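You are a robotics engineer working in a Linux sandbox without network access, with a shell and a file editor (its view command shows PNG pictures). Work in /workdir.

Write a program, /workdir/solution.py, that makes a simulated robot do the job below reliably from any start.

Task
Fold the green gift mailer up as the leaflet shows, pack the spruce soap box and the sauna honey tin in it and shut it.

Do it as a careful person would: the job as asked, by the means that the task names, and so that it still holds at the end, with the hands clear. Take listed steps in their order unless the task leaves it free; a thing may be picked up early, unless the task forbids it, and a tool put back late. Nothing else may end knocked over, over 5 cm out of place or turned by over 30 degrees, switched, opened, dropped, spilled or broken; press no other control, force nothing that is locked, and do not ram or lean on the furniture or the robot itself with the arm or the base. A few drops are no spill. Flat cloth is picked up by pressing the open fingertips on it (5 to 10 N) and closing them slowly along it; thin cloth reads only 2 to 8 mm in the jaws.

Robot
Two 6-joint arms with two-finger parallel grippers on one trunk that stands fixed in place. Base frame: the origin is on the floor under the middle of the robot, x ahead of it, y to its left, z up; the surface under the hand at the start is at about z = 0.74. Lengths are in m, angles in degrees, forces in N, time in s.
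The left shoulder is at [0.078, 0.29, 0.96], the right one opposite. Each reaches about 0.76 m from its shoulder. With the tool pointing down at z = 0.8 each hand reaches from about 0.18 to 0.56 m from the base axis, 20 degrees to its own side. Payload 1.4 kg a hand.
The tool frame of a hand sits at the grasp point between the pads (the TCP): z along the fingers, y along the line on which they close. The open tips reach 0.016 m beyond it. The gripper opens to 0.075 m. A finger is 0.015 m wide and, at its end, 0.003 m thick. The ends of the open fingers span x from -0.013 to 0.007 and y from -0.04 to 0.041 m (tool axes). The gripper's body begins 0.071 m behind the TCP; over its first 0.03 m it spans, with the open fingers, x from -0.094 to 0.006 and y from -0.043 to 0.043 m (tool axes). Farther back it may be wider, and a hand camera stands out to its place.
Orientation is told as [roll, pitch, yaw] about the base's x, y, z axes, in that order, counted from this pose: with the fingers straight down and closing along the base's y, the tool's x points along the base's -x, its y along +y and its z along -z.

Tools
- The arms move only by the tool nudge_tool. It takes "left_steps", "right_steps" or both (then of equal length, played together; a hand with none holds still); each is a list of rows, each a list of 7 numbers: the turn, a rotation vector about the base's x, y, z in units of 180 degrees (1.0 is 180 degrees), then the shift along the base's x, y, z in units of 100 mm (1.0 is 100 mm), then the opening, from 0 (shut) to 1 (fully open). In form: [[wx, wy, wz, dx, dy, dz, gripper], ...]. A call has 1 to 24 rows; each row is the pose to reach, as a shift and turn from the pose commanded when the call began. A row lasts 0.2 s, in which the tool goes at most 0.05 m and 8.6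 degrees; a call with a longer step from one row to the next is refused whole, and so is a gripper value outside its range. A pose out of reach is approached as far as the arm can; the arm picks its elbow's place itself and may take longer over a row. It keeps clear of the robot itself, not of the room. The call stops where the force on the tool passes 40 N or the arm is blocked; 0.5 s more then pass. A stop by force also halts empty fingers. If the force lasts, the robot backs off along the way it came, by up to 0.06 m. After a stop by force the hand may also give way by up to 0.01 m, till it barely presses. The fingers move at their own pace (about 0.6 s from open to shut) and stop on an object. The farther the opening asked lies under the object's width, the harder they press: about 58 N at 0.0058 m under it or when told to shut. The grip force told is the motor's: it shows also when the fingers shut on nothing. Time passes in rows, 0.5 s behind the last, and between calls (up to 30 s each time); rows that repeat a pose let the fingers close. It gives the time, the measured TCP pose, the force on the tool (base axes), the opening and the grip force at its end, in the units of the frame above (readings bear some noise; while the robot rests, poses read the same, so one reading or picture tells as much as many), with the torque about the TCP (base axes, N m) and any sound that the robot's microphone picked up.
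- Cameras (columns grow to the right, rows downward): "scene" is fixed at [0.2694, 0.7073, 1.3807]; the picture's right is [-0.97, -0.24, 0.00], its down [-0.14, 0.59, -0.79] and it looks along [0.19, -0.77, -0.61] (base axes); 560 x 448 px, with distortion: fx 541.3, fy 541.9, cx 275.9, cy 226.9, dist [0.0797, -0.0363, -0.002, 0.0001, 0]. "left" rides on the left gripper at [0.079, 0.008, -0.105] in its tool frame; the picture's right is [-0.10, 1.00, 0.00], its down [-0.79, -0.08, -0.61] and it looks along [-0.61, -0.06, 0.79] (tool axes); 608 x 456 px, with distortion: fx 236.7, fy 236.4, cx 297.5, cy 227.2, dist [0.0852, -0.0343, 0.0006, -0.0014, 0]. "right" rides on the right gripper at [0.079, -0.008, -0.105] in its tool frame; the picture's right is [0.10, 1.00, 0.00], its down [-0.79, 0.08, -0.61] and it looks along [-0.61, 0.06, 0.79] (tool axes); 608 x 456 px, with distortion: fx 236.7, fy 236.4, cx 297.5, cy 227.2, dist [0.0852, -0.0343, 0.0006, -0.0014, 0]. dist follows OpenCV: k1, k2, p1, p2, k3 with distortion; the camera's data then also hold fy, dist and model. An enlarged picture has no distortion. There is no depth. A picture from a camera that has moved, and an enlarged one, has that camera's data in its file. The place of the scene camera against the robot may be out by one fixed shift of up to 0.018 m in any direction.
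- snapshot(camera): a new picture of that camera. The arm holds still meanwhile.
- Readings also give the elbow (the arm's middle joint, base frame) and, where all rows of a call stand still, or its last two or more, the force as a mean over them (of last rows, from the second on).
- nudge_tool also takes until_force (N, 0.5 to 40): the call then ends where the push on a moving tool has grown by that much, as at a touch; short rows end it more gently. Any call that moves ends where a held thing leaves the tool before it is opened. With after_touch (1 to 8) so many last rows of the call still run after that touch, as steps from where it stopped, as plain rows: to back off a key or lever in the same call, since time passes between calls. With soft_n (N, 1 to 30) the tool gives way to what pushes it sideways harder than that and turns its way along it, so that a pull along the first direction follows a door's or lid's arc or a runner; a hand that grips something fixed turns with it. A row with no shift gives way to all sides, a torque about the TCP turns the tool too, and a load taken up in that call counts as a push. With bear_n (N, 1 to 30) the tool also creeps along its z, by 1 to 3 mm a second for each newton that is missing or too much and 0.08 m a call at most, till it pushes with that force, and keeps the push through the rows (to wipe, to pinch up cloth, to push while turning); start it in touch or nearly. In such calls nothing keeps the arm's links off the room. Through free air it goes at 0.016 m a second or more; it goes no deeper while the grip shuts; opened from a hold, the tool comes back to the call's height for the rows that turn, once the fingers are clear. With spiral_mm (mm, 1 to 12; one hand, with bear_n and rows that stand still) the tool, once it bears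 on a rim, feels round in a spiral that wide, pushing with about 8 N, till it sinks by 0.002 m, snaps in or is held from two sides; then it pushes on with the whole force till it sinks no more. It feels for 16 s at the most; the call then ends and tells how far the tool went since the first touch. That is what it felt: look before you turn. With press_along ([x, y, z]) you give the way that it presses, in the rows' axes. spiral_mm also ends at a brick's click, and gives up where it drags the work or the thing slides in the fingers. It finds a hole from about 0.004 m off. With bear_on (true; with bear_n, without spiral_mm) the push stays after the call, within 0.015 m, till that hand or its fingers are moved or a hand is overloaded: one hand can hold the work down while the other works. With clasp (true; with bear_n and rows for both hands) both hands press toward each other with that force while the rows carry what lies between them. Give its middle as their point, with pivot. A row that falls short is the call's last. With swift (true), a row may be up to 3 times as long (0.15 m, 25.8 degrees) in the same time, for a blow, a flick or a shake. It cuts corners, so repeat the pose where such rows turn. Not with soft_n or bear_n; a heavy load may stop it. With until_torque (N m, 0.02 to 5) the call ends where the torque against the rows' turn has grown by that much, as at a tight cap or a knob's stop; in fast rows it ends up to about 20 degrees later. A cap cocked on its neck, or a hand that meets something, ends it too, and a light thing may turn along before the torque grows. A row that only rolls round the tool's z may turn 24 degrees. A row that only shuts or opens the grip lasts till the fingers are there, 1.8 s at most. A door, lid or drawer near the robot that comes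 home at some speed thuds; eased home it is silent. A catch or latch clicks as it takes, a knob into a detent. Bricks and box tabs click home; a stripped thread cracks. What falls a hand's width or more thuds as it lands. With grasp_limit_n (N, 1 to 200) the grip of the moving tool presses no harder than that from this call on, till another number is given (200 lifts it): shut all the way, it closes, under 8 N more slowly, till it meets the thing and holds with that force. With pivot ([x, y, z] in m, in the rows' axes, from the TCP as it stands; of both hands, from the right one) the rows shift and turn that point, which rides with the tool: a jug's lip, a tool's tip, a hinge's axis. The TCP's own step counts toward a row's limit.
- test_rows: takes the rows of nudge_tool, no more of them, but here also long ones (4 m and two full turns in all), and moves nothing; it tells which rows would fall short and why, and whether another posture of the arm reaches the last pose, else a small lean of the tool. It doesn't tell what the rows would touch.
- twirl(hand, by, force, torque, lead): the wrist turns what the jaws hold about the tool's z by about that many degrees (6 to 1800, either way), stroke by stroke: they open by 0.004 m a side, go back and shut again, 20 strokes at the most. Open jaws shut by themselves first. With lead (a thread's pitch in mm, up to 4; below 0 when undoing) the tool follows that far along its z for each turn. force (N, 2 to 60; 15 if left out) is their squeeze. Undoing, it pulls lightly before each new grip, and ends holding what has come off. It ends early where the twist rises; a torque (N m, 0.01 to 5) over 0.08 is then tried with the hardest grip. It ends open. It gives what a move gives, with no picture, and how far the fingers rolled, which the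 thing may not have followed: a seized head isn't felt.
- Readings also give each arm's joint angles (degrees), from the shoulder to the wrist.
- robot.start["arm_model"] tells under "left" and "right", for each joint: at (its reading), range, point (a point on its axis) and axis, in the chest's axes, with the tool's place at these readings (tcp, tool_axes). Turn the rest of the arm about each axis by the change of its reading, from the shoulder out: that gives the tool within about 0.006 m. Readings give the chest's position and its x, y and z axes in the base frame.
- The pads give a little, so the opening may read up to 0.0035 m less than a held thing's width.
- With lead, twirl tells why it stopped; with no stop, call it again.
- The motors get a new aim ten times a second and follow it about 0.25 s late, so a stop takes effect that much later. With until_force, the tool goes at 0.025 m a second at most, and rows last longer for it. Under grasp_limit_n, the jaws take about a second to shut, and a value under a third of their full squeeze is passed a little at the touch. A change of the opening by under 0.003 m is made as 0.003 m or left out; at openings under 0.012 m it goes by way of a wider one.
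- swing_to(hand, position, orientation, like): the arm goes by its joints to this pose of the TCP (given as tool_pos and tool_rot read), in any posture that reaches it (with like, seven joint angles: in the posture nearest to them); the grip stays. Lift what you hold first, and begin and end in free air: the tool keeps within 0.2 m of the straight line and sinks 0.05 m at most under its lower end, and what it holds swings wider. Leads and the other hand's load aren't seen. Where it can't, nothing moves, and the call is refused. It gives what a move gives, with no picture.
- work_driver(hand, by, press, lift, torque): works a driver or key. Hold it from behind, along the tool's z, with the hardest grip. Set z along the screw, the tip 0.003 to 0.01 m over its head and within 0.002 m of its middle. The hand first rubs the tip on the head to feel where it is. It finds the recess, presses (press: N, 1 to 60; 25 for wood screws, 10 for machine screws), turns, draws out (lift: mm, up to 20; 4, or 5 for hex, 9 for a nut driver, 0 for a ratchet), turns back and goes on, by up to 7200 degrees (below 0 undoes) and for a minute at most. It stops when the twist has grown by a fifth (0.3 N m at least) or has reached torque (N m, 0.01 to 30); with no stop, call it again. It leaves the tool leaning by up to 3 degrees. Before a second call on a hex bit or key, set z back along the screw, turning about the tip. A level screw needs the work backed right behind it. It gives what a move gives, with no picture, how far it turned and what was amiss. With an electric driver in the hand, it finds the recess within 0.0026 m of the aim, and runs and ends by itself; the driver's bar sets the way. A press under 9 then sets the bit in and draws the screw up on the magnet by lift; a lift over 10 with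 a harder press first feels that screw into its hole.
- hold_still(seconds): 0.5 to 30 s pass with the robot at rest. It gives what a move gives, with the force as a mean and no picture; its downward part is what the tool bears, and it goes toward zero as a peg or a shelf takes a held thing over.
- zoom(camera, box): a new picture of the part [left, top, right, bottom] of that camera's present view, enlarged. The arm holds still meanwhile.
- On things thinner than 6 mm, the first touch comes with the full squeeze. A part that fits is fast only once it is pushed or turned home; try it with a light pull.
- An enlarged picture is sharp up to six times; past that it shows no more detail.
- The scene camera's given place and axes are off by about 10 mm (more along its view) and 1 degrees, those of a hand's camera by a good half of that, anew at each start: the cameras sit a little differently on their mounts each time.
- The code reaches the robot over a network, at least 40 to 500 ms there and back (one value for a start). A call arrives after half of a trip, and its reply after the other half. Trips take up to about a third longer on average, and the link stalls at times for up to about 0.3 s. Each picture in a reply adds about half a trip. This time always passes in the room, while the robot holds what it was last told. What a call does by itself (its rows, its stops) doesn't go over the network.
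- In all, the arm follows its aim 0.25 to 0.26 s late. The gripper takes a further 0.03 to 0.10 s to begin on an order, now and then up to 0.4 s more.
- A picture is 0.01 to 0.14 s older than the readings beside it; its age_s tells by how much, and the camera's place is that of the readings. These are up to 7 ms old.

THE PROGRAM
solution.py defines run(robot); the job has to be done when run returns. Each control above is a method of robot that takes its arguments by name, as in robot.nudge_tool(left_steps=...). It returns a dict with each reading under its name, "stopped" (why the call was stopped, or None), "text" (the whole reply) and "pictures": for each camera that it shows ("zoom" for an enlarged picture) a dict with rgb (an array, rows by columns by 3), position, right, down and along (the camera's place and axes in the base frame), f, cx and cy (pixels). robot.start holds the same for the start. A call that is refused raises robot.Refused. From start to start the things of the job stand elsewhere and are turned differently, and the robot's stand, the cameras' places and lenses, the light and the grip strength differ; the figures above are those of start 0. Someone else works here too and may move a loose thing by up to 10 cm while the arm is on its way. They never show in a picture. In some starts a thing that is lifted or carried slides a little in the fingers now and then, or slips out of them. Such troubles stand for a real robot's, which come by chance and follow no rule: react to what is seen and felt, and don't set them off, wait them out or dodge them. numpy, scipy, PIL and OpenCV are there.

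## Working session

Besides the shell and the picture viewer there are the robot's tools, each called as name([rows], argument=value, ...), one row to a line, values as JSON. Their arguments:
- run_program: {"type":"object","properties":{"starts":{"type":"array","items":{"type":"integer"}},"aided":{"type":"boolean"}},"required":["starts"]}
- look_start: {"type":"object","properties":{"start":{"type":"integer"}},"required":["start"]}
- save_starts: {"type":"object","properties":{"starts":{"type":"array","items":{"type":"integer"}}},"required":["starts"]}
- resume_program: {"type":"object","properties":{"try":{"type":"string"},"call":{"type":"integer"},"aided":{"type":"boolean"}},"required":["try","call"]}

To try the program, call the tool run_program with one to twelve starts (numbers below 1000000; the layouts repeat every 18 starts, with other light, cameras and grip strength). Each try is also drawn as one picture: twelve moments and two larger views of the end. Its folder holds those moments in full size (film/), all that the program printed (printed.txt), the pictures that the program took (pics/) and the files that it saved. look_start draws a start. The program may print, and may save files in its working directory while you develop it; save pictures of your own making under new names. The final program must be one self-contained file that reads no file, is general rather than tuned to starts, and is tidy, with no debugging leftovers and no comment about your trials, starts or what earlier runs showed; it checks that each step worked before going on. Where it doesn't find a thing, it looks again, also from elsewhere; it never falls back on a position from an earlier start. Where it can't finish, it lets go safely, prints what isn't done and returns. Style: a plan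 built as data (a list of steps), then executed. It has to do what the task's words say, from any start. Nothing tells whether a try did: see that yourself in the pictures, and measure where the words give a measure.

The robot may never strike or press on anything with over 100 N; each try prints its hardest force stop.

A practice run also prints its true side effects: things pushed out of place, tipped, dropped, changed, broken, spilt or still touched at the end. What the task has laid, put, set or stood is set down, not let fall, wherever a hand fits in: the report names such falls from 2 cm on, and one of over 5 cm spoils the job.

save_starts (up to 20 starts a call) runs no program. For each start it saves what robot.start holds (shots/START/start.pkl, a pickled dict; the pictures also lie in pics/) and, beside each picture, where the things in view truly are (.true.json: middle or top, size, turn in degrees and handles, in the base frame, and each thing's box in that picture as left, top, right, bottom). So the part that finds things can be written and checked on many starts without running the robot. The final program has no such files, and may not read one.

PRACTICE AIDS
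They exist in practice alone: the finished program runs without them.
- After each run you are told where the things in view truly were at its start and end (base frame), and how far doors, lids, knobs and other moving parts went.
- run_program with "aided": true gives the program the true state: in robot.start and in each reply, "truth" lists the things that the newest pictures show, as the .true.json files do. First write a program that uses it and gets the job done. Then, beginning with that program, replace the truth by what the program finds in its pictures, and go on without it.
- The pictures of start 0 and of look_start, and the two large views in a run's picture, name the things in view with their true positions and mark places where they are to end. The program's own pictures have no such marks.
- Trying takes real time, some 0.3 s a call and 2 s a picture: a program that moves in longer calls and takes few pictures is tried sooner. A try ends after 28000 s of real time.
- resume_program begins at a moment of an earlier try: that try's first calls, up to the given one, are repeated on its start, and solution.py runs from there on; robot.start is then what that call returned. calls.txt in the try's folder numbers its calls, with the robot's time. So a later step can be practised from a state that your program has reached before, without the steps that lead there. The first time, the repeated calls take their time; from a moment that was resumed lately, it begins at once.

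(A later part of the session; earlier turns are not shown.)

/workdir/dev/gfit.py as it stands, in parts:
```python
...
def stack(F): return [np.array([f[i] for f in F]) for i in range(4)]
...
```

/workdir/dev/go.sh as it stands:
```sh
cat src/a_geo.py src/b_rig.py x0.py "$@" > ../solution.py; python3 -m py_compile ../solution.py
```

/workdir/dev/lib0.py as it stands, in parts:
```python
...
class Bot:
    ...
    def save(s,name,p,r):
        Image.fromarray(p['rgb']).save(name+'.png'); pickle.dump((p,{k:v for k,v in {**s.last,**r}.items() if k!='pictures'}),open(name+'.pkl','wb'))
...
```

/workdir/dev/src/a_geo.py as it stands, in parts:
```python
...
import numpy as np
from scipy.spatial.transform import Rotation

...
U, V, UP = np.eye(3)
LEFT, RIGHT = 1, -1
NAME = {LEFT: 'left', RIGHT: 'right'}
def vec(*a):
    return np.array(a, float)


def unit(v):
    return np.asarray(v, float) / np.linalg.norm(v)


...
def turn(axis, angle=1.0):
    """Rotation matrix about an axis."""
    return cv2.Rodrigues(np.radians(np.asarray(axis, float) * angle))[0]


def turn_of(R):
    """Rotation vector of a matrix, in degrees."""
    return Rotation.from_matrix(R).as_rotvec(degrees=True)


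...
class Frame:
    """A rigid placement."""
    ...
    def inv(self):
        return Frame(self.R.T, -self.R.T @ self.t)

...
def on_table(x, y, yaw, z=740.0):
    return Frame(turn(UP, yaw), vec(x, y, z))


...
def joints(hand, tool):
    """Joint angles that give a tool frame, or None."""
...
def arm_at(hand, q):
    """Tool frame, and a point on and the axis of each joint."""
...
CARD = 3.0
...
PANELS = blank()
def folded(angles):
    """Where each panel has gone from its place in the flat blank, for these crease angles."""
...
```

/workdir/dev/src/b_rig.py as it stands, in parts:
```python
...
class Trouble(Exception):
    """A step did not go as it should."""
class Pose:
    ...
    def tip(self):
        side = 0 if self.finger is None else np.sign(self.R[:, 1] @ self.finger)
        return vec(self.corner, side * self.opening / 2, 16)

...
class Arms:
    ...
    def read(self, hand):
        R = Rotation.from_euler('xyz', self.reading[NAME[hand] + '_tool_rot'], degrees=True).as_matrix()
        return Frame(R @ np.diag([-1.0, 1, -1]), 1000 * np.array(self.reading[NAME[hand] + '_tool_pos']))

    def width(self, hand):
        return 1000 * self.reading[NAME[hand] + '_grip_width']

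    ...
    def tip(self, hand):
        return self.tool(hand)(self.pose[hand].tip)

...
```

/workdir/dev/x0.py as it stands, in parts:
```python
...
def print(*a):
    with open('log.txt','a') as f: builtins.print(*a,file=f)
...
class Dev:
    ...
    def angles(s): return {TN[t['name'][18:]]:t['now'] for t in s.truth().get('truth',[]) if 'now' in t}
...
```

View /workdir/v/m.png

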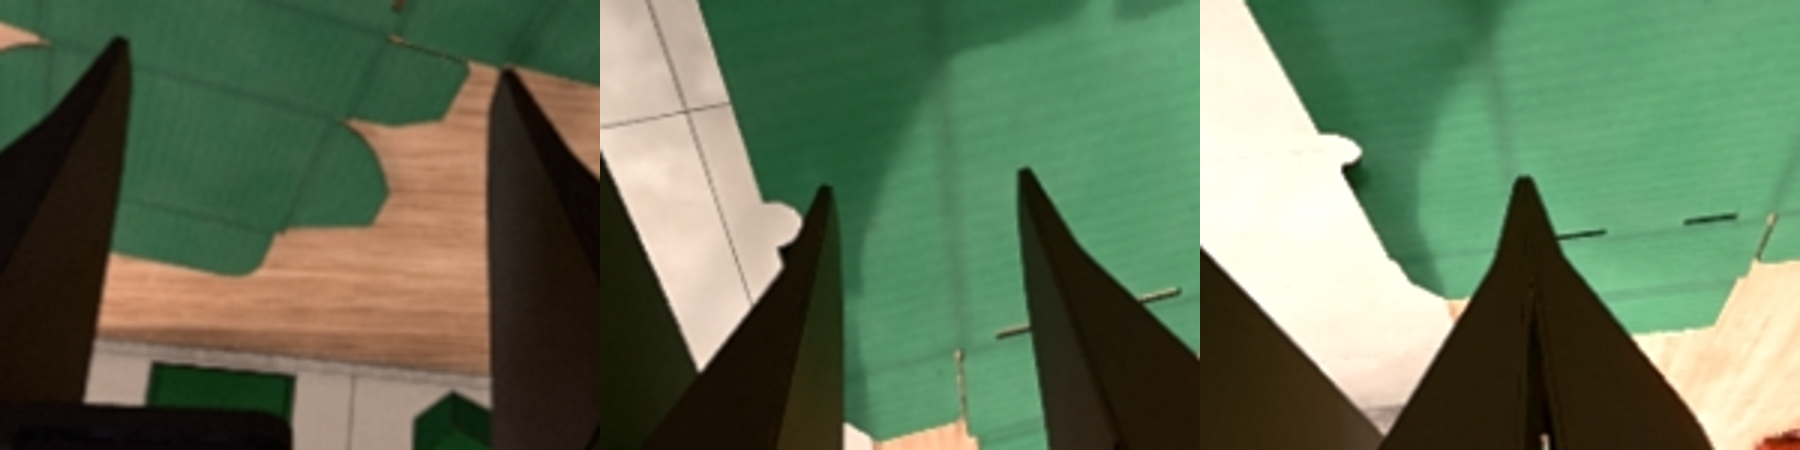

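```bash
cd /workdir/dev; cat > src/c_see.py <<'E'


# ---------------------------------------------------------------- seeing
def sample(image, pixels):
    """Values of an image at pixel positions of any shape; nan outside."""
    flat = np.asarray(pixels, np.float32).reshape(-1, 2)
    rows = np.pad(flat, ((0, -len(flat) % 512 + 512), (0, 0))).reshape(-1, 512, 2)
    values = cv2.remap(image, rows, None, cv2.INTER_LINEAR, borderValue=(np.nan,) * 4)
    return values.reshape(-1, *image.shape[2:])[:len(flat)].reshape(np.shape(pixels)[:-1] + image.shape[2:])


class View:
    """One picture, with its lens and the camera's place as it was told."""

    def __init__(self, picture):
        self.rgb = np.asarray(picture['rgb'], np.float32)
        self.size = self.rgb.shape[:2]
        self.focal = vec(picture['f'], picture.get('fy') or picture['f'])
        self.centre = vec(picture['cx'], picture['cy'])
        self.dist = np.zeros(5) if picture.get('dist') is None else np.array(picture['dist'], float)
        axes = np.column_stack([picture['right'], picture['down'], picture['along']])
        self.camera = Frame(Rotation.from_matrix(axes).as_matrix(), 1000 * np.array(picture['position']))
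        r, g, b = cv2.split(cv2.GaussianBlur(self.rgb, (0, 0), 0.7))
        self.bright = np.maximum(np.maximum(r, g), b)
        self.green = g - r
        self.greenness = np.minimum(g - r, 3 * (g - b)) / (g + r + 25)

    def project(self, points):
        """Pixels of points that are given in the camera's axes."""
        z = np.maximum(points[..., 2], 5.0)
        x, y = np.clip(points[..., 0] / z, -4, 4), np.clip(points[..., 1] / z, -4, 4)
        k1, k2, p1, p2, k3 = self.dist
        r2 = np.minimum(x * x + y * y, 2.6)
        scale = 1 + r2 * (k1 + r2 * (k2 + r2 * k3))
        bent = np.stack([x * scale + 2 * p1 * x * y + p2 * (r2 + 2 * x * x),
                         y * scale + 2 * p2 * x * y + p1 * (r2 + 2 * y * y)], -1)
        return bent * self.focal + self.centre


def rim_samples(spacing=5.0):
    """Points along every panel's outline, with the outline's direction and the panel's number."""
    points, ways, owners = [], [], []
    for number, (_, _, _, outline) in enumerate(PANELS.values()):
        corners = np.column_stack([outline, np.zeros(len(outline))])
        for a, b in zip(corners, np.roll(corners, -1, 0)):
            count = int(np.linalg.norm(b - a) / spacing)
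            points += [a + (b - a) * (k + 0.5) / count for k in range(count)]
            ways += [unit(b - a)] * count
            owners += [number] * count
    return np.array(points), np.array(ways), np.array(owners)


RIM, RIM_WAY, RIM_PANEL = rim_samples()


def placed(points, owners, angles):
    frames = folded(angles).values()
    R, t = np.array([f.R for f in frames]), np.array([f.t for f in frames])
    return np.einsum('nij,nj->ni', R[owners], points) + t[owners]


def silhouette(view, seen, angles, scale=1.0):
    """Mask of the mailer, whose axes are seen (a frame) from the camera."""
    mask = np.zeros([round(n * scale) for n in view.size], np.uint8)
    for face in (0, CARD):
        pixels = view.project(seen(placed(RIM + face * UP, RIM_PANEL, angles)))
        pixels = np.round(16 * ((pixels + 0.5) * scale - 0.5)).astype(np.int32)
        for number in range(len(PANELS)):
            cv2.fillPoly(mask, [pixels[RIM_PANEL == number]], 1, shift=4)
    return mask


def match_rim(view, seen, angles, reach):
    """Finds, across the mailer's expected silhouette and within a reach in pixels, where green ends.
    Gives points of the flat blank, their panels, the pixels found and the normals there."""
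    mask = silhouette(view, seen, angles).astype(np.float32)
    faces = [seen(placed(RIM + face * UP, RIM_PANEL, angles)) for face in (0, CARD)]
    low, high = view.project(faces[0]), view.project(faces[1])
    way = view.project(seen(placed(RIM + RIM_WAY, RIM_PANEL, angles))) - low
    normal = way[:, ::-1] * (1, -1) / (np.linalg.norm(way, axis=1, keepdims=True) + 1e-9)
    index, normal = np.tile(np.arange(len(RIM)), 2), np.vstack([normal, -normal])
    upper = np.sum((high - low)[index] * normal, 1) > 0
    pixel = np.where(upper[:, None], high[index], low[index])
    free = sample(mask, pixel[:, None] + normal[:, None] * vec(2.5, 5)[:, None]).max(1) < 0.3
    keep = free & (faces[0][index, 2] > 30)
    index, normal, upper, pixel = index[keep], normal[keep], upper[keep], pixel[keep]

    offsets = np.arange(-reach - 3, reach + 3.1, 0.5)
    lines = pixel[:, None] + normal[:, None] * offsets[:, None]
    green, greenness, bright = (sample(image, lines) for image in (view.green, view.greenness, view.bright))
    drop = green[:, 4:-8] - green[:, 8:-4]
    edge = (greenness[:, :-12] > 0.13) & (greenness[:, 12:] < 0.05) & (bright[:, 12:] > 70) & (drop > 8)
    score = np.where(edge, drop * (1 - 0.5 * (offsets[6:-6] / reach) ** 2), 0)
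    best, rows = np.clip(score.argmax(1), 1, score.shape[1] - 2), np.arange(len(index))
    before, peak, after = (drop[rows, best + k] for k in (-1, 0, 1))
    found = (score.max(1) > 0) & np.isfinite(before + after)
    shift = offsets[6:-6][best] + 0.25 * np.clip((after - before) / np.maximum(2 * peak - before - after, 1e-3), -2, 2)
    points = RIM[index] + CARD * upper[:, None] * UP
    return points[found], RIM_PANEL[index][found], (pixel + normal * shift[:, None])[found], normal[found]


def finger_apex(view, expected, inward):
    """The pixel where a dark finger ends, near an expected one, or None."""
    x, y = np.round(expected).astype(int)
    patch = cv2.resize(view.rgb[y - 30:y + 40, x - 35:x + 35].max(2), None, fx=4, fy=4, interpolation=cv2.INTER_CUBIC)
    dark = np.percentile(patch[200:], 8)
    level, apex = dark + 22, None
    for _ in range(2):
        _, labels, stats, _ = cv2.connectedComponentsWithStats((patch < level).astype(np.uint8))
        below = np.bincount(labels[-8:].ravel())[1:]
        if not below.any():
            return None
        rows, columns = np.nonzero(labels == below.argmax() + 1)
        height = 0.3 * inward * columns - rows
        top = height > height.max() - 4
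        apex = vec(columns[top].mean(), rows[top].mean())
        if apex[1] < 24 or not 24 < apex[0] < 256:
            return None
        around = patch[int(apex[1]) - 20:int(apex[1]) - 8, int(apex[0]) - 20:int(apex[0]) + 20]
        level = (dark + np.percentile(around, 30)) / 2
        if level < dark + 15:
            return None
    return (apex + 0.5) / 4 - 0.5 + (x - 35, y - 30)
E
cat > vlib.py <<'E'
import pickle,json,glob,sys
for f in ('a_geo','b_rig','c_see'): exec(open(f'/workdir/dev/src/{f}.py').read())
from PIL import Image
from scipy.optimize import least_squares
np.set_printoptions(precision=1,suppress=True,linewidth=200)
def readtool(r,n): return Frame(Rotation.from_euler('xyz',r[n+'_tool_rot'],degrees=True).as_matrix()@np.diag([-1.,1,-1]),1000*np.array(r[n+'_tool_pos']))
def trueframe(truth):
    m=next(t for t in truth if t['name']=='green gift mailer'); A=[];B=[]
    mid={'front wall':(-84,0),'back wall':(84.4,0),'lid':(166.8,0),'left outer wall':(0,118.7),'right outer wall':(0,-118.7),'left wall top':(0,152.6),'right wall top':(0,-152.6)}
    for t in truth:
        if t['name'][18:] in mid and abs(t.get('now',9))<1: A.append(mid[t['name'][18:]]); B.append(np.array(t['centre'][:2])*1000)
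    A.append((0,0)); B.append(np.array(m['centre'][:2])*1000); A=np.array(A,float);B=np.array(B)
    r=least_squares(lambda x:np.r_[(on_table(*x)(np.c_[A,A[:,0]*0])[:,:2]-B).ravel(),x[2]-m['yaw']-90],[*B[-1],m['yaw']+90]); return on_table(*r.x)
E
cat > v1.py <<'E'
exec(open('vlib.py').read())
X=[]
for s in range(18):
    st=pickle.load(open(f'../shots/{s}/start.pkl','rb'))
    for h,n in NAME.items():
        v=View(st['pictures'][n]); mount=readtool(st,n).inv@v.camera; g=st[n+'_grip_width']*1000
        e=[v.project(mount.inv(vec(7,k*(g/2+1),16))) for k in(-1,1)]; a=[finger_apex(v,p,-k) for p,k in zip(e,(-1,1))]
        if any(x is None for x in a): print(s,n,'none'); continue
        f=lambda x:np.r_[np.concatenate([v.project((Frame(mount.R@turn(vec(0,0,x[3])),mount.t+x[:3])).inv(vec(7,k*(g/2+1),16)))-p for p,k in zip(a,(-1,1))])]
        r=least_squares(f,np.zeros(4)); X.append(np.r_[h,r.x])
X=np.array(X); print(mount.t)
for h in(1,-1): print(h,X[X[:,0]==h].mean(0),X[X[:,0]==h].std(0))
for d in sorted(glob.glob('../runs/025_*')):
  for h,n in NAME.items():
    O=[]
    for i in range(9):
        p,r,t=pickle.load(open(f'{d}/{n}{i}.pkl','rb')); v=View(p); mount=readtool(r,n).inv@v.camera; g=r[n+'_grip_width']*1000
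        if g<15: continue
        e=[v.project(mount.inv(vec(7,k*(g/2+1),16))) for k in(-1,1)]; a=[finger_apex(v,p,-k) for p,k in zip(e,(-1,1))]
        if any(x is None for x in a): O.append(f'{g:.0f}:none'); continue
        f=lambda x:np.r_[np.concatenate([v.project((Frame(mount.R@turn(vec(0,0,x[3])),mount.t+x[:3])).inv(vec(7,k*(g/2+1),16)))-p for p,k in zip(a,(-1,1))])]
        O.append(f'{g:.0f}:{least_squares(f,np.zeros(4)).x}')
    print(d[-7:],n,*O)
E
python3 v1.py
```

```text
0 left none
0 right none
1 right none
5 left none
7 left none
10 left none
12 right none
15 left none
[  78.4   -8.1 -105.3]
1 [ 1.   1.4 -0.2  0.9  0.2] [0.  5.5 5.  5.4 0.3]
-1 [-1.   2.4  0.6  1.2 -0. ] [0.  4.4 3.  4.5 0.3]
start13 left 75:[ 5.5 -2.9 -7.4  0.2] 40:[10.1 -4.3 -6.8 -0.7] 60:[ 8.9 -2.7 -7.7  0.8] 20:[ 7.7 -2.2 -5.6  0.5] 75:[ 9.4 -3.5 -7.5  0.4] 75:[ 9.  -2.6 -7.9  0. ] 75:[ 7.9 -2.3 -8.8  0.7]
start13 right 75:[ 4.1  0.8 -3.2 -0.3] 40:[ 2.6  3.6 -1.9  0.8] 60:[ 0.9  1.9 -1.8 -0.2] 20:[ 2.6 -0.4 -1.4 -0.3] 75:[ 1.   3.7 -1.8  0.1] 75:[ 0.2  1.4 -1.6  1. ] 75:[ 2.5  0.7 -2.3 -0.6]
_start2 left 75:[10.3 -5.5 -7.3  0.4] 40:[12.4 -6.3 -7.  -0.7] 60:[12.4 -4.8 -7.3  0.7] 20:[12.6  0.4 -4.   1.1] 75:[11.7 -9.9 -6.9  0.3] 75:[10.3 -4.6 -6.1 -0.8] 75:[12.4 -4.8 -7.5  1.4]
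_start2 right 75:[ 4.4 -2.7  0.  -1.8] 40:none 60:[-2.1 -2.4  2.9 -1.5] 20:[ 0.7 -4.5  4.5 -1.2] 75:[-1.5  0.3  2.8 -1.1] 75:[-2.3 -2.2  2.3  0.6] 75:[-0.7 -2.7  1.9 -1.3]
```

```bash
cd /workdir/dev; cat > v1.py <<'E'
exec(open('vlib.py').read())
MO={h:[] for h in NAME}; ims=[]
for s in range(18):
    st=pickle.load(open(f'../shots/{s}/start.pkl','rb'))
    for h,n in NAME.items():
        v=View(st['pictures'][n]); m=readtool(st,n).inv@v.camera; MO[h].append(np.r_[m.t,turn_of(m.R)])
        if (s,h) in[(0,1),(0,-1),(1,-1),(5,1),(7,1),(10,1),(12,-1),(15,1)]:
            im=st['pictures'][n]['rgb'].copy()
            for k in(-1,1): cv2.circle(im,tuple(int(x) for x in v.project(m.inv(vec(7,k*38.5,16)))),2,(255,0,0),-1)
            ims.append(im[160:270,190:410])
Image.fromarray(cv2.resize(np.vstack([np.hstack(ims[:4]),np.hstack(ims[4:])]),None,fx=1.5,fy=1.5)).save('../v/m.png')
np.set_printoptions(precision=2)
for h in MO: print(np.mean(MO[h],0),np.std(MO[h],0))
np.set_printoptions(precision=1)
for d in sorted(glob.glob('../runs/025_*')):
  for h,n in NAME.items():
    O=[]; x=np.mean(MO[h],0); mount=Frame(turn(x[3:]),x[:3])
    for i in range(9):
        p,r,t=pickle.load(open(f'{d}/{n}{i}.pkl','rb')); v=View(p);  g=r[n+'_grip_width']*1000
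        if g<15: continue
        e=[v.project(mount.inv(vec(7,k*(g/2+1),16))) for k in(-1,1)]; a=[finger_apex(v,p,-k) for p,k in zip(e,(-1,1))]
        if any(x is None for x in a): O.append(f'{g:.0f}:none'); continue
        f=lambda x:np.r_[np.concatenate([v.project((Frame(mount.R@turn(vec(0,0,x[3])),mount.t+x[:3])).inv(vec(7,k*(g/2+1),16)))-p for p,k in zip(a,(-1,1))])]
        O.append(f'{g:.0f}:{least_squares(f,np.zeros(4)).x}')
    print(d[-7:],n,*O)
E
python3 v1.py
```

```text
[  78.95    6.59 -104.94  -28.42  -31.35   91.75] [0.15 0.15 0.23 0.07 0.08 0.06]
[  78.6    -7.9  -105.22  -30.55  -27.71   81.1 ] [0.22 0.14 0.16 0.07 0.08 0.05]
start13 left 75:[ 9.5 -2.5 -8.   0.4] 40:[ 8.7 -2.4 -6.9  0.1] 60:[ 9.3 -2.6 -7.7  0.4] 20:[ 7.8 -2.6 -5.3  0.3] 75:[ 9.4 -2.5 -7.8  0.3] 75:[ 9.6 -2.5 -8.1  0.2] 75:[ 9.5 -2.5 -8.   0.3]
start13 right 75:[ 1.6  2.  -2.5  0.2] 40:[ 1.1  2.  -1.7  0.2] 60:[ 1.3  1.9 -1.9  0.2] 20:[ 0.4  2.2 -0.3  0.2] 75:[ 1.3  1.9 -1.8  0.3] 75:[ 1.4  2.  -2.   0.4] 75:[ 1.7  1.8 -2.4  0.2]
_start2 left 75:[12.7 -5.  -7.3  0.2] 40:[11.9 -5.  -6.1  0.2] 60:[12.5 -5.  -7.   0.3] 20:[10.1 -5.1 -3.2  0.3] 75:[12.7 -5.  -7.2  0.2] 75:[11.6 -4.5 -6.1 -0.2] 75:[12.6 -5.  -7.3  0.2]
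_start2 right 75:[-0.7 -1.7  2.1 -0.8] 40:none 60:[-1.3 -1.6  2.8 -0.7] 20:[-2.9 -1.5  5.8 -0.4] 75:[-1.  -1.7  2.7 -0.6] 75:[-0.6 -1.6  2.  -0.5] 75:[-0.8 -1.7  2.1 -0.7]
```

View /workdir/v/m.png

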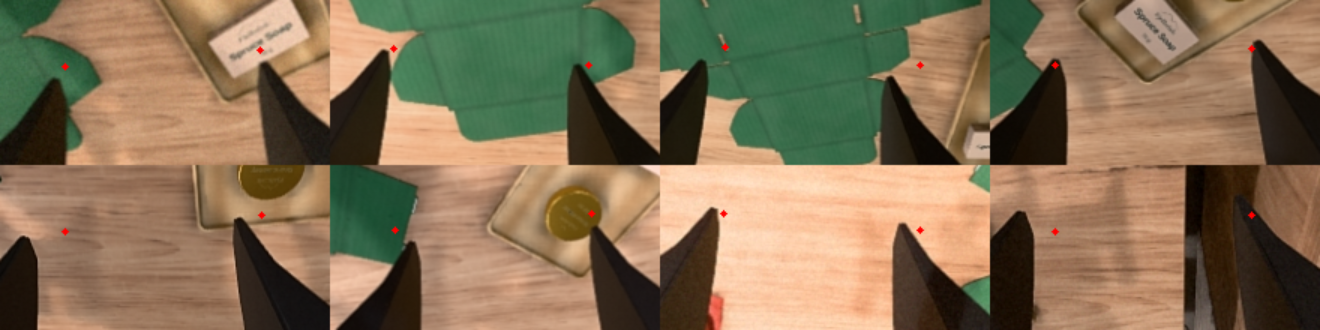

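```bash
cd /workdir/dev; python3 - <<'E'
s=open('src/c_see.py').read()
s=s[:s.index('def finger_apex')]+'''def finger_apex(view, expected, inward):
    """The pixel where a dark finger ends, near an expected one, or None."""
    x, y = np.round(expected).astype(int) - (45, 45)
    patch = cv2.resize(view.rgb[y:y + 105, x:x + 90].max(2), None, fx=4, fy=4, interpolation=cv2.INTER_CUBIC)
    dark, around, apex = np.percentile(patch[-60:], 10), patch[:120], None
    for share in (10, 30):
        level = min((dark + np.percentile(around, share)) / 2, dark + 70)
        labels = cv2.connectedComponents((patch < level).astype(np.uint8))[1]
        below = np.bincount(labels[-8:].ravel())[1:]
        if level < dark + 12 or not below.any():
            return None
        rows, columns = np.nonzero(labels == below.argmax() + 1)
        height = 0.3 * inward * columns - rows
        top = height > height.max() - 4
        apex = vec(columns[top].mean(), rows[top].mean())
        if apex[1] < 24 or not 24 < apex[0] < 336:
            return None
        around = patch[int(apex[1]) - 20:int(apex[1]) - 8, int(apex[0]) - 20:int(apex[0]) + 20]
    return (apex + 0.5) / 4 - 0.5 + (x, y)


def mount_error(view, mount, opening):
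    """How the camera truly sits against its told mount (shift and roll), from the two fingertips; or None."""
    tips = np.array([(7, side * (opening / 2 + 0.7), 16) for side in (-1, 1)])
    found = [finger_apex(view, view.project(mount.inv(tip)), -np.sign(tip[1])) for tip in tips]
    if any(pixel is None for pixel in found):
        return None
    error = least_squares(lambda x: (view.project(remounted(mount, x).inv(tips)) - found).ravel(), np.zeros(4)).x
    return error if np.abs(error[:3]).max() < 20 and abs(error[3]) < 2.5 else None


def remounted(mount, error):
    return Frame(mount.R @ turn(UP, error[3]), mount.t + error[:3])
'''
open('src/c_see.py','w').write(s)
s=open('src/a_geo.py').read().replace("from scipy.spatial","from scipy.optimize import least_squares\nfrom scipy.spatial"); open('src/a_geo.py','w').write(s)
E
cat > v2.py <<'E'
exec(open('vlib.py').read())
X=[]
for s in range(18):
    st=pickle.load(open(f'../shots/{s}/start.pkl','rb'))
    for h,n in NAME.items():
        v=View(st['pictures'][n]); e=mount_error(v,readtool(st,n).inv@v.camera,75.1)
        if e is None: print(s,n,'none')
        else: X.append(e)
print(np.mean(X,0),np.std(X,0))
OUT=[]; ims=[]
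for d in sorted(glob.glob('../runs/025_*')):
  st=pickle.load(open(f"../shots/{d.split('start')[1]}/start.pkl",'rb')); W=trueframe(json.load(open(f"../shots/{d.split('start')[1]}/pics/000_scene.true.json"))['things'])
  for h,n in NAME.items():
    mount=readtool(st,n).inv@View(st['pictures'][n]).camera
    D=[pickle.load(open(f'{d}/{n}{i}.pkl','rb')) for i in range(9)]
    E=[mount_error(View(p),mount,r[n+'_grip_width']*1000) for p,r,t in D if r[n+'_grip_width']>.05]; tm=remounted(mount,np.median([e for e in E if e is not None],0))
    print(d[-7:],n)
    for i,(p,r,t) in enumerate(D):
        v=View(p); T=v.camera@mount.inv; x=np.zeros(6); tip=T((0,0,16))
        true=lambda x:Frame(turn(x[3:])@T.R,tip+x[:3]-turn(x[3:])@T.R@vec(0,0,16))
        seen=lambda x:(true(x)@tm).inv@W
        for reach in (30,20,10,5,3):
            P,o,px,nr=match_rim(v,seen(x),{},reach); Q=placed(P,o,{})
            f=lambda x:np.r_[((v.project(seen(x)(Q))-px)*nr).sum(1),x*.05]
            s=least_squares(f,x,loss='soft_l1' if reach>10 else 'cauchy',f_scale=reach/8); x=s.x
        sd=np.sqrt(np.diag(np.linalg.inv(s.jac.T@s.jac)))*.5
        print(i,x,len(P),round(np.median(np.abs(s.fun)),2),'sd',sd[:3].max().round(1),sd[3:].max().round(1)); OUT.append((d,h,T,true(x),len(P)))
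        if i in(1,4) and '13' in d:
            im=p['rgb'].copy()
            for q in v.project(seen(x)(placed(RIM+UP*3,RIM_PANEL,{}))): cv2.circle(im,tuple(np.round(q).astype(int).tolist()),0,(255,255,0),-1)
            for q in px: cv2.circle(im,tuple(np.round(q).astype(int).tolist()),1,(255,0,0),-1)
            ims.append(im)
Image.fromarray(np.vstack([np.hstack(ims[:2]),np.hstack(ims[2:])])).save('../v/m.png')
pickle.dump([(d,h,T.R,T.t,U_.R,U_.t,n) for d,h,T,U_,n in OUT],open('pnp.pkl','wb'))
E
time python3 v2.py
```

```text
1 left none
3 left none
5 left none
9 left none
10 left none
15 left none
17 left none
[1.8 1.5 1.9 0. ] [4.8 4.3 5.5 0.3]
start13 left
0 [ 1.7  4.6 -2.2  1.4  1.7  6.7] 217 0.3 sd 0.4 0.1
1 [-1.9 14.5 -6.   0.3  0.9  6.6] 160 0.34 sd 0.4 0.1
2 [-0.7 15.6 -4.2  1.9  2.5  6.4] 173 0.33 sd 0.2 0.1
3 [ 1.2  4.2 -0.4  0.9  2.5  5.8] 154 0.35 sd 0.5 0.1
4 [0.3 7.1 0.1 2.4 4.3 5.3] 138 0.35 sd 0.4 0.1
5 [-2.4 13.1 -2.2  2.5  3.8  6.3] 226 0.31 sd 0.2 0.1
6 [-2.2  7.7 -4.6 -1.4  1.7  5.8] 159 0.35 sd 0.6 0.1
7 [-3.4  5.4 -3.9  0.2  0.7  6.6] 167 0.32 sd 0.8 0.1
8 [ 1.1  6.2 -3.1  1.8  1.8  6.5] 224 0.29 sd 0.4 0.1
start13 right
0 [ 0.4 -2.1  2.9 -0.5 -2.6 -3.2] 216 0.42 sd 0.5 0.1
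1 [-2.8 -1.1  3.8  1.5 -3.  -3. ] 167 0.28 sd 0.3 0.1
2 [-2.6 -4.1  3.9  0.5 -2.  -3. ] 176 0.29 sd 0.2 0.1
3 [ 0.1 -2.4  1.  -0.8 -2.2 -2.6] 158 0.45 sd 0.4 0.1
4 [-2.3 -4.1  4.1 -0.8 -1.  -2.9] 139 0.34 sd 0.2 0.1
5 [-3.8 -5.1  3.7  0.1 -1.  -3.3] 220 0.29 sd 0.2 0.1
6 [-3.  -0.9  6.4  0.9 -3.4 -2.8] 163 0.36 sd 0.7 0.1
7 [-1.2 -1.  -0.   0.4 -3.2 -2.9] 168 0.31 sd 0.6 0.1
8 [ 0.6 -2.7  2.8 -0.5 -2.7 -3.3] 215 0.43 sd 0.6 0.1
_start2 left
0 [-5.8 -8.   1.9 -4.  -2.  -2.2] 223 0.34 sd 0.5 0.1
1 [-10.6 -12.2  -1.9  -3.6   0.2  -2.2] 150 0.31 sd 0.3 0.1
2 [-6.2 -9.1  3.5 -3.8 -1.6 -2.5] 160 0.3 sd 0.2 0.1
3 [-2.  -4.7  3.2 -3.5 -3.1 -2. ] 252 0.3 sd 0.3 0.1
4 [-6.3 -3.   7.4 -3.4 -3.5 -2.2] 182 0.32 sd 0.2 0.1
5 [-3.3 -5.   6.1 -3.9 -3.1 -1.7] 216 0.29 sd 0.2 0.1
6 [-9.9 -8.1  3.5 -3.3 -1.3 -2.5] 175 0.35 sd 0.7 0.1
7 [ -4.5 -10.3  -2.9  -4.4  -1.9  -2.2] 192 0.32 sd 0.5 0.1
8 [-5.2 -7.4  1.8 -4.  -2.1 -2.1] 220 0.35 sd 0.5 0.1
_start2 right
0 [ 1.6  0.3  3.7  2.2 -1.9 -0.5] 206 0.38 sd 0.6 0.1
1 [-2.5  5.3  2.9  2.4 -0.5 -0.3] 136 0.38 sd 0.3 0.1
2 [ 1.1  2.2  4.7  1.9 -1.7  0.2] 136 0.3 sd 0.2 0.1
3 [ 4.8 -3.9  1.6  1.3 -2.9 -0.3] 175 0.39 sd 0.3 0.1
4 [ 3.3 -3.9  3.2  1.6 -2.6 -0.4] 147 0.32 sd 0.2 0.1
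5 [ 2.5 -2.6  3.9  1.7 -2.  -0.8] 176 0.29 sd 0.3 0.1
6 [-2.2  0.6  7.4  2.1 -1.8  0.3] 165 0.38 sd 0.7 0.2
7 [ 2.5  1.5 -0.4  2.3 -2.4 -0.1] 171 0.42 sd 0.7 0.1
8 [ 1.9  0.   3.4  2.1 -1.9 -0.6] 209 0.39 sd 0.6 0.1
real	0m3.867s
user	0m3.715s
sys	0m0.262s
```

View /workdir/v/m.png

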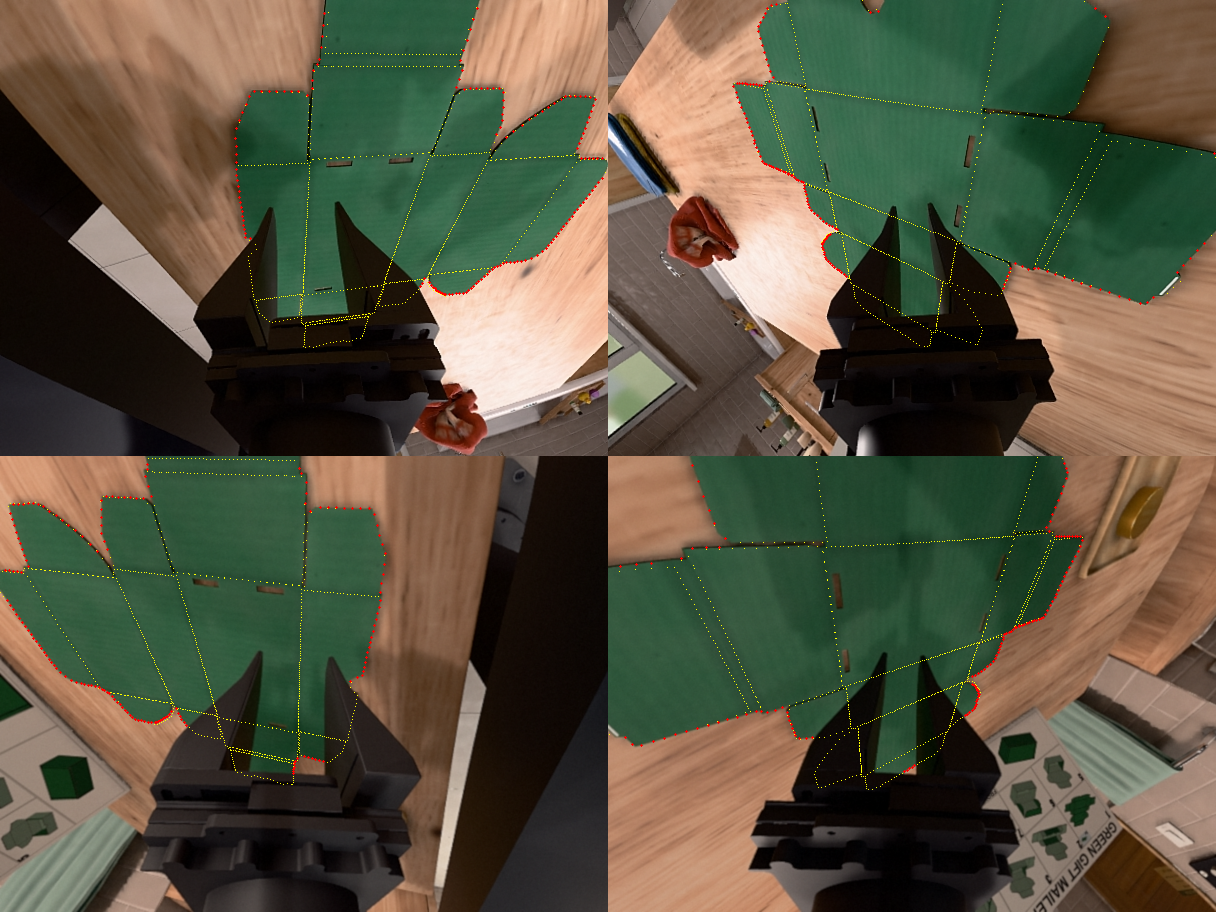

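```bash
cd /workdir/dev; cat > v3.py <<'E'
exec(open('vlib.py').read())
D=[(d,h,Frame(a,b),Frame(c,e)) for d,h,a,b,c,e,n in pickle.load(open('pnp.pkl','rb'))]
G=sorted({(d,h) for d,h,_,_ in D})
def grav(h,q):
    T,P,A=arm_at(h,q); tau=np.zeros(6)
    for m,c,j in((.8,T((-30,0,-100)),6),(.5,P[4],4),(1.,(P[2]+P[3])/2,3),(1.2,(P[1]+P[2])/2,2)):
        tau[:j]+=(np.cross(A,c-P)@(-UP*m*9.81e-3))[:j]
    return tau
def res(x,show=0,ng=1):
    o=[]; c=x[:6]*ng
    for d,h,T,Tt in D:
        y=x[6+11*G.index((d,h)):][:11]; q=joints(h,T); Tm=arm_at(h,q+y[:6]+c*grav(h,q))[0]; tip=Tm((0,0,16))
        R=Tm.R@turn(vec(y[6],y[7],0)); e=np.r_[tip+R@y[8:11]-Tt((0,0,16)),turn_of(R@Tt.R.T)*4]; o.append(e)
    if show: return np.array(o)
    return np.r_[np.ravel(o),x[:6]*.1,(x[6:].reshape(-1,11)/[1,1,1,2,2,3,.6,.6,.7,.7,.7]).ravel()*.7]
for ng in(0,1):
    x=least_squares(lambda x:res(x,0,ng),np.zeros(6+11*len(G))).x; o=res(x,1,ng)
    np.set_printoptions(precision=2); print('flex',x[:6]); print(x[6:].reshape(-1,11)); print('rms',o.std(0)/[1,1,1,4,4,4],'max',np.abs(o).max(0)/[1,1,1,4,4,4])
E
python3 v3.py
```

```text
flex [0. 0. 0. 0. 0. 0.]
[[-0.1  -2.26  2.68 -2.64  0.89  2.83  0.17 -0.69 -0.51 -0.26 -3.16]
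 [-1.18  0.34  0.78  0.28 -0.15  5.43 -0.26  0.09  0.65 -1.03 -2.28]
 [-0.74 -1.61  1.9  -2.42 -1.43 -0.34 -0.2  -0.23 -0.82 -0.79 -3.68]
 [ 0.89 -2.21  3.87 -5.19 -1.22 -1.28  0.04 -0.64 -0.21  0.57 -1.92]]
rms [1.75 1.62 1.24 0.37 0.22 0.26] max [3.96 3.77 3.01 0.78 0.61 0.59]
flex [0.   0.1  0.06 0.69 1.89 0.8 ]
[[-0.13 -3.05  2.41 -2.54  0.85  2.84  0.05 -0.56 -0.22  0.09 -2.17]
 [-1.21 -0.97  0.63  0.17 -0.22  5.44 -0.16  0.27  0.97 -1.32 -0.97]
 [-0.79 -2.33  1.57 -2.21 -1.45 -0.34 -0.35 -0.18 -0.69 -0.32 -2.6 ]
 [ 0.9  -3.42  3.75 -5.33 -1.25 -1.25  0.1  -0.44  0.09  0.57 -0.65]]
rms [1.49 1.37 1.24 0.37 0.23 0.26] max [3.44 3.3  3.08 0.86 0.55 0.56]
```

```bash
cd /workdir/dev; python3 - <<'E'
s=open('src/c_see.py').read()
s=s.replace("tips = np.array([(7, side * (opening / 2 + 0.7), 16)","tips = np.array([(6.3, side * (opening / 2 + 0.7), 15.3)")
open('src/c_see.py','w').write(s)
E
cat > src/d_track.py <<'E'


# ---------------------------------------------------------------- knowing where the hands and the mailer are
SAG = vec(0, 0.1, 0.06, 0.7, 1.9, 0.8)                               # degrees per N m that the readings miss
ARM_DOUBT = vec(1, 1.8, 1.8, 2.5, 2, 4, 0.5, 0.5, 0.8, 0.8, 1.5)     # joint zeros, tool tilt, tool shift
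LOOK_DOUBT = vec(1.6, 1.6, 1.3, 0.35, 0.35, 0.3)                     # what these leave unexplained
ARM_PART = {LEFT: slice(0, 11), RIGHT: slice(11, 22)}
MAILER_PART = slice(22, 25)
TIP = vec(0, 0, 16)


def sag(hand, q):
    tool, points, axes = arm_at(hand, q)
    masses = ((0.8, tool((-30, 0, -100)), 6), (0.5, points[4], 4), (1.0, points[2:4].mean(0), 3),
              (1.2, points[1:3].mean(0), 2))
    return SAG * sum(-9.81e-3 * m * np.cross(axes, c - points)[:, 2] * (np.arange(6) < n) for m, c, n in masses)


def nudged(tool, by):
    """A tool frame shifted, and turned about its tip."""
    R = turn(by[3:]) @ tool.R
    return Frame(R, tool(TIP) + by[:3] - R @ TIP)


def true_tool(hand, q, errors, rest):
    """Where the tool is at the joint angles q (with their sag), given the arm's errors."""
    return nudged(arm_at(hand, q + errors[:6])[0] @ Frame(turn(vec(*errors[6:8], 0)), errors[8:]), rest)


class Tracker(Arms):
    """Arms that learn their own errors, the mailer's place and its creases from the hands' pictures."""

    def __init__(self, robot):
        super().__init__(robot)
        self.state = np.zeros(25)
        self.doubt = np.diag(np.r_[ARM_DOUBT, ARM_DOUBT, 0, 0, 0] ** 2)
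        self.rest = {h: np.zeros(6) for h in NAME}
        self.mount = {h: self.read(h).inv @ View(robot.start['pictures'][NAME[h]]).camera for h in NAME}
        self.mount_errors = {h: [] for h in NAME}
        self.angles = {}

    def as_true(self, hand, tool):
        q = joints(hand, tool)
        if q is None:
            return tool
        return true_tool(hand, q + sag(hand, q), self.state[ARM_PART[hand]], self.rest[hand])

    def as_read(self, hand, tool):
        errors = self.state[ARM_PART[hand]]
        q = joints(hand, nudged(tool, -self.rest[hand]) @ Frame(turn(vec(*errors[6:8], 0)), errors[8:]).inv)
        return tool if q is None else arm_at(hand, q - errors[:6] - sag(hand, q))[0]

    def picture(self, hand):
        """A new view from a hand, with the joint angles at which it was taken."""
        view = View(self.robot.snapshot(camera=NAME[hand])['pictures'][NAME[hand]])
        view.hand = hand
        view.q = joints(hand, view.camera @ self.mount[hand].inv)
        if view.q is None:
            raise Trouble(f'the {NAME[hand]} arm is stretched too far to tell where it looks')
        view.q = view.q + sag(hand, view.q)
        if self.width(hand) > 55:
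            error = mount_error(view, self.mount[hand], self.width(hand))
            self.mount_errors[hand] += [] if error is None else [error]
        return view

    def eye(self, view, state=None, rest=None):
        """Where the camera of a view truly was."""
        hand, errors = view.hand, self.mount_errors[view.hand]
        mount = remounted(self.mount[hand], np.median(errors, 0)) if errors else self.mount[hand]
        state, rest = self.state if state is None else state, self.rest[hand] if rest is None else rest
        return true_tool(hand, view.q, state[ARM_PART[hand]], rest) @ mount

    def fit(self, view, place, angles, loose, moved):
        """Fits the mailer's rim in a view, beginning at a place and crease angles. loose tells how unsure
        the angles are and moved how unsure the place is. Gives the share of the rim that fits, and the result."""
        prior = np.r_[self.state[:22], place, np.zeros(6), [angles.get(name, 0.0) for name in loose]]
        doubt = np.diag(np.r_[np.zeros(22), moved, moved, moved / 2, LOOK_DOUBT, list(loose.values())] ** 2)
        doubt[:25, :25] += self.doubt
        root = np.linalg.inv(np.linalg.cholesky(doubt))

        def unpack(x):
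            return self.eye(view, x, x[25:31]).inv @ on_table(*x[MAILER_PART]), {**angles, **dict(zip(loose, x[31:]))}

        used = np.r_[ARM_PART[view.hand], 22:len(prior)]
        x, information = prior.copy(), root.T @ root
        for reach in (28, 20, 14, 9, 6, 4, 3):
            seen, now = unpack(x)
            points, owners, pixels, normals, tried = match_rim(view, seen, now, reach)
            if len(points) < 25:
                return 0.0, None
            shape = placed(points, owners, now)

            def misses(seen, shape):
                return np.sum((view.project(seen(shape)) - pixels) * normals, 1)

            base, slopes = misses(seen, shape), np.zeros((len(points), len(x)))
            for k in used:
                other, bent = unpack(x + 0.05 * (np.arange(len(x)) == k))
                slopes[:, k] = (misses(other, placed(points, owners, bent) if k > 30 else shape) - base) / 0.05
            change = np.zeros(len(x))
            for _ in range(6):
                weights = 1 / (1 + ((base + slopes @ change) / (reach / 4)) ** 2) / max(1.5, reach / 2) ** 2
                information = root.T @ root + slopes.T @ (slopes * weights[:, None])
                change = np.linalg.solve(information, root.T @ root @ (prior - x) - slopes.T @ (weights * base))
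            x += change
        share = np.sum(np.abs(base + slopes @ change) < 1.5) / max(tried, 40)
        return share, (x, np.linalg.inv(information), unpack(x)[1])

    def accept(self, view, result):
        x, doubt, self.angles = result
        self.state, self.doubt, self.rest[view.hand] = x[:25], doubt[:25, :25], x[25:31]
        self.work = on_table(*x[MAILER_PART])

    def search(self, view, seeds, angles):
        """The place at which the mailer covers the green of a view best."""
        eye, scale = self.eye(view).inv, 0.2
        vote = np.where(view.greenness > 0.13, 1, np.where(view.bright > 70, -1, 0)).astype(np.float32)
        vote = cv2.resize(vote, [round(n * scale) for n in view.size[::-1]], interpolation=cv2.INTER_AREA)
        outlines = [frame(np.column_stack([PANELS[name][3], np.zeros(len(PANELS[name][3]))]))
                    for name, frame in folded(angles).items()]
        corners, cuts = np.vstack(outlines), np.cumsum([len(o) for o in outlines])[:-1]

        def cover(place):
            pixels = np.round(16 * scale * view.project((eye @ on_table(*place))(corners))).astype(np.int32)
            mask = np.zeros(vote.shape, np.uint8)
            for polygon in np.split(pixels, cuts):
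                cv2.fillPoly(mask, [polygon], 1, shift=4)
            return float(np.sum(vote * mask))

        def climb(place, steps):
            best = cover(place)
            for step in steps:
                for _ in range(6):
                    tries = [place + way * step * vec(1, 1, 0.4) for way in np.vstack([np.eye(3), -np.eye(3)])]
                    scores = [cover(p) for p in tries]
                    if max(scores) <= best:
                        break
                    best, place = max(scores), tries[int(np.argmax(scores))]
            return best, tuple(place)

        rough = sorted((climb(np.asarray(seed, float), (40, 20)) for seed in seeds), reverse=True)
        return np.array(max(climb(np.array(place), (10, 5, 2.5)) for _, place in rough[:3])[1])

    def look(self, hand, moved=3.0, **loose):
        """Takes a picture and brings the mailer's place up to date, and the angles of the creases named
        (with how unsure each is). Tells whether the mailer was found."""
        view, place = self.picture(hand), self.state[MAILER_PART]
        loose = {name.replace('_', ' '): doubt for name, doubt in loose.items()}
        share, result = self.fit(view, place, self.angles, loose, moved) if moved < 50 else (0.0, None)
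        if share < 0.7:
            turns = range(-30, 31, 30) if moved < 150 else range(-180, 180, 30)
            seeds = [place + (dx, dy, a) for dx, dy in ((0, 0), (70, 0), (-70, 0), (0, 70), (0, -70)) for a in turns]
            again = self.fit(view, self.search(view, seeds, self.angles), self.angles, loose, 25.0)
            share, result = again if again[0] > share + 0.05 else (share, result)
        self.share = share
        if share > 0.5:
            self.accept(view, result)
        return share > 0.5
E
python3 - <<'E'
s=open('/workdir/dev/src/c_see.py').read()
s=s.replace('''    return points[found], RIM_PANEL[index][found], (pixel + normal * shift[:, None])[found], normal[found]''','''    middle = len(offsets) // 2
    in_view = np.minimum(bright[:, middle + 6], np.where(greenness[:, middle - 6] > 0.13, 255, bright[:, middle - 6]))
    return (points[found], RIM_PANEL[index][found], (pixel + normal * shift[:, None])[found], normal[found],
            np.sum(in_view > 70))''').replace("the pixels found and the normals there.","the pixels found, the normals there, and how\n    many points of the silhouette were not hidden.")
open('/workdir/dev/src/c_see.py','w').write(s)
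s=open('/workdir/dev/vlib.py').read().replace("'c_see')","'c_see','d_track')")
open('/workdir/dev/vlib.py','w').write(s)
E
cat > v4.py <<'E'
exec(open('vlib.py').read()); import time
class Rb:
    def __init__(s,st): s.start=st
    def snapshot(s,camera): return {'pictures':{camera:s.p}}
for d in sorted(glob.glob('../runs/025_*')):
  k=d.split('start')[1]; st=pickle.load(open(f"../shots/{k}/start.pkl",'rb')); W=trueframe(json.load(open(f"../shots/{k}/pics/000_scene.true.json"))['things'])
  rb=Rb(st); T=Tracker(rb); T.state[22:]=(330,-130,0); first=True
  for i in range(9):
    for h in(-1,1):
        rb.p,T.reading,_=pickle.load(open(f'{d}/{NAME[h]}{i}.pkl','rb')); v=T.picture(h); before=T.work.inv@T.eye(v)@T.mount[h].inv; t=time.time()
        ok=T.look(h,200 if first else 0.5); first=False; after=T.work.inv@T.eye(v)@T.mount[h].inv
        if k=='13' or i>5: print(k,NAME[h][0],i,ok,round(T.share,2),'pred err',before(TIP)-after(TIP),turn_of(before.R@after.R.T),'work err',T.state[22:]-[*W.t[:2],W.yaw],len(T.mount_errors[h]),round(time.time()-t,1))
E
python3 v4.py
```

```text
13 r 0 True 0.91 pred err [ 331.3 -128.8  734.8] [ -0.4   3.4 -12.7] work err [4.2 2.7 4.6] 2 0.3
13 l 0 True 0.89 pred err [-0.1 -5.2 -7.2] [ -0.1  -0.8 -11.2] work err [5.4 0.8 1.6] 2 0.1
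13 r 1 True 0.89 pred err [1.  6.5 0.2] [-0.1  0.5  0. ] work err [4.6 3.1 0.1] 2 0.1
13 l 1 True 0.91 pred err [ 1.7 -7.5  3.4] [-0.1 -0.4  0. ] work err [2.7 2.9 0.7] 2 0.1
13 r 2 True 0.96 pred err [ 0. -0. -0.] [-0.5 -0.4 -0.1] work err [2.6 3.2 0.5] 2 0.1
13 l 2 True 0.9 pred err [-2.2 -1.3 -0.5] [-0.1  0.2  0.1] work err [2.1 2.4 0.6] 2 0.1
13 r 3 True 0.89 pred err [-0.8 -2.3  0.2] [-0.8  0.1 -0.4] work err [1.2 1.4 0.4] 4 0.1
13 l 3 True 0.92 pred err [-2.4  3.9 -2.4] [ 0.6 -0.   0.8] work err [0.2 2.1 0.9] 4 0.1
13 r 4 True 0.86 pred err [ 1.9  0.7 -0.6] [ 0.4 -0.4  0. ] work err [0.3 2.3 0.8] 4 0.1
13 l 4 True 0.87 pred err [ 2.6 -0.5 -0.7] [-0.4 -0.5 -0.1] work err [0.4 2.5 1. ] 4 0.1
13 r 5 True 0.96 pred err [-0.   0.5  1.4] [-0.7 -0.3  0.3] work err [0.6 2.6 1.1] 4 0.1
13 l 5 True 0.95 pred err [ 0.4 -2.2  0.1] [ 0.3  0.1 -0.9] work err [1.1 2.2 0.6] 4 0.1
13 r 6 True 0.89 pred err [-0.1 -0.7 -2.5] [ 0.4  1.1 -0.2] work err [1.5 2.6 0.5] 6 0.1
13 l 6 True 0.93 pred err [0.9 2.3 0. ] [-0.   0.5  0.8] work err [1.7 2.5 0.8] 6 0.1
13 r 7 True 0.94 pred err [-3.3 -0.7  2. ] [-0.6 -0.3 -0.1] work err [0.9 2.6 0.5] 8 0.1
13 l 7 True 0.96 pred err [-4.1  1.7  1.5] [ 0.1  0.1 -0.1] work err [0.1 3.1 0.7] 8 0.1
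13 r 8 True 0.9 pred err [ 0.3  0.9 -0.6] [0.6 0.1 0.1] work err [-0.2  3.1  0.8] 10 0.1
13 l 8 True 0.88 pred err [ 3.7 -3.1  0.3] [-0.5 -0.4 -0. ] work err [0.3 2.1 0.7] 10 0.1
2 r 6 True 0.88 pred err [ 0.5 -0.7 -1.8] [-0.2  0.5 -0.1] work err [ 9.6 -2.8 -0.7] 6 0.1
2 l 6 True 0.91 pred err [ 2.3  1.3 -0.1] [0.1 0.5 0.3] work err [ 9.9 -2.9 -0.7] 6 0.1
2 r 7 True 0.95 pred err [-3.  -1.2  1.6] [-0.1  0.1 -0.2] work err [ 9.1 -2.9 -1. ] 8 0.1
2 l 7 True 0.95 pred err [-2.6  0.4  1.7] [-0.  -0.1  0.2] work err [ 8.8 -2.7 -0.7] 8 0.1
2 r 8 True 0.87 pred err [ 0.4  1.7 -0.3] [ 0.4 -0.2  0.3] work err [ 8.5 -2.6 -0.6] 10 0.1
2 l 8 True 0.87 pred err [ 1.4 -1.5 -0.8] [ 0.  -0.  -0.4] work err [ 8.9 -3.1 -0.8] 10 0.1
```

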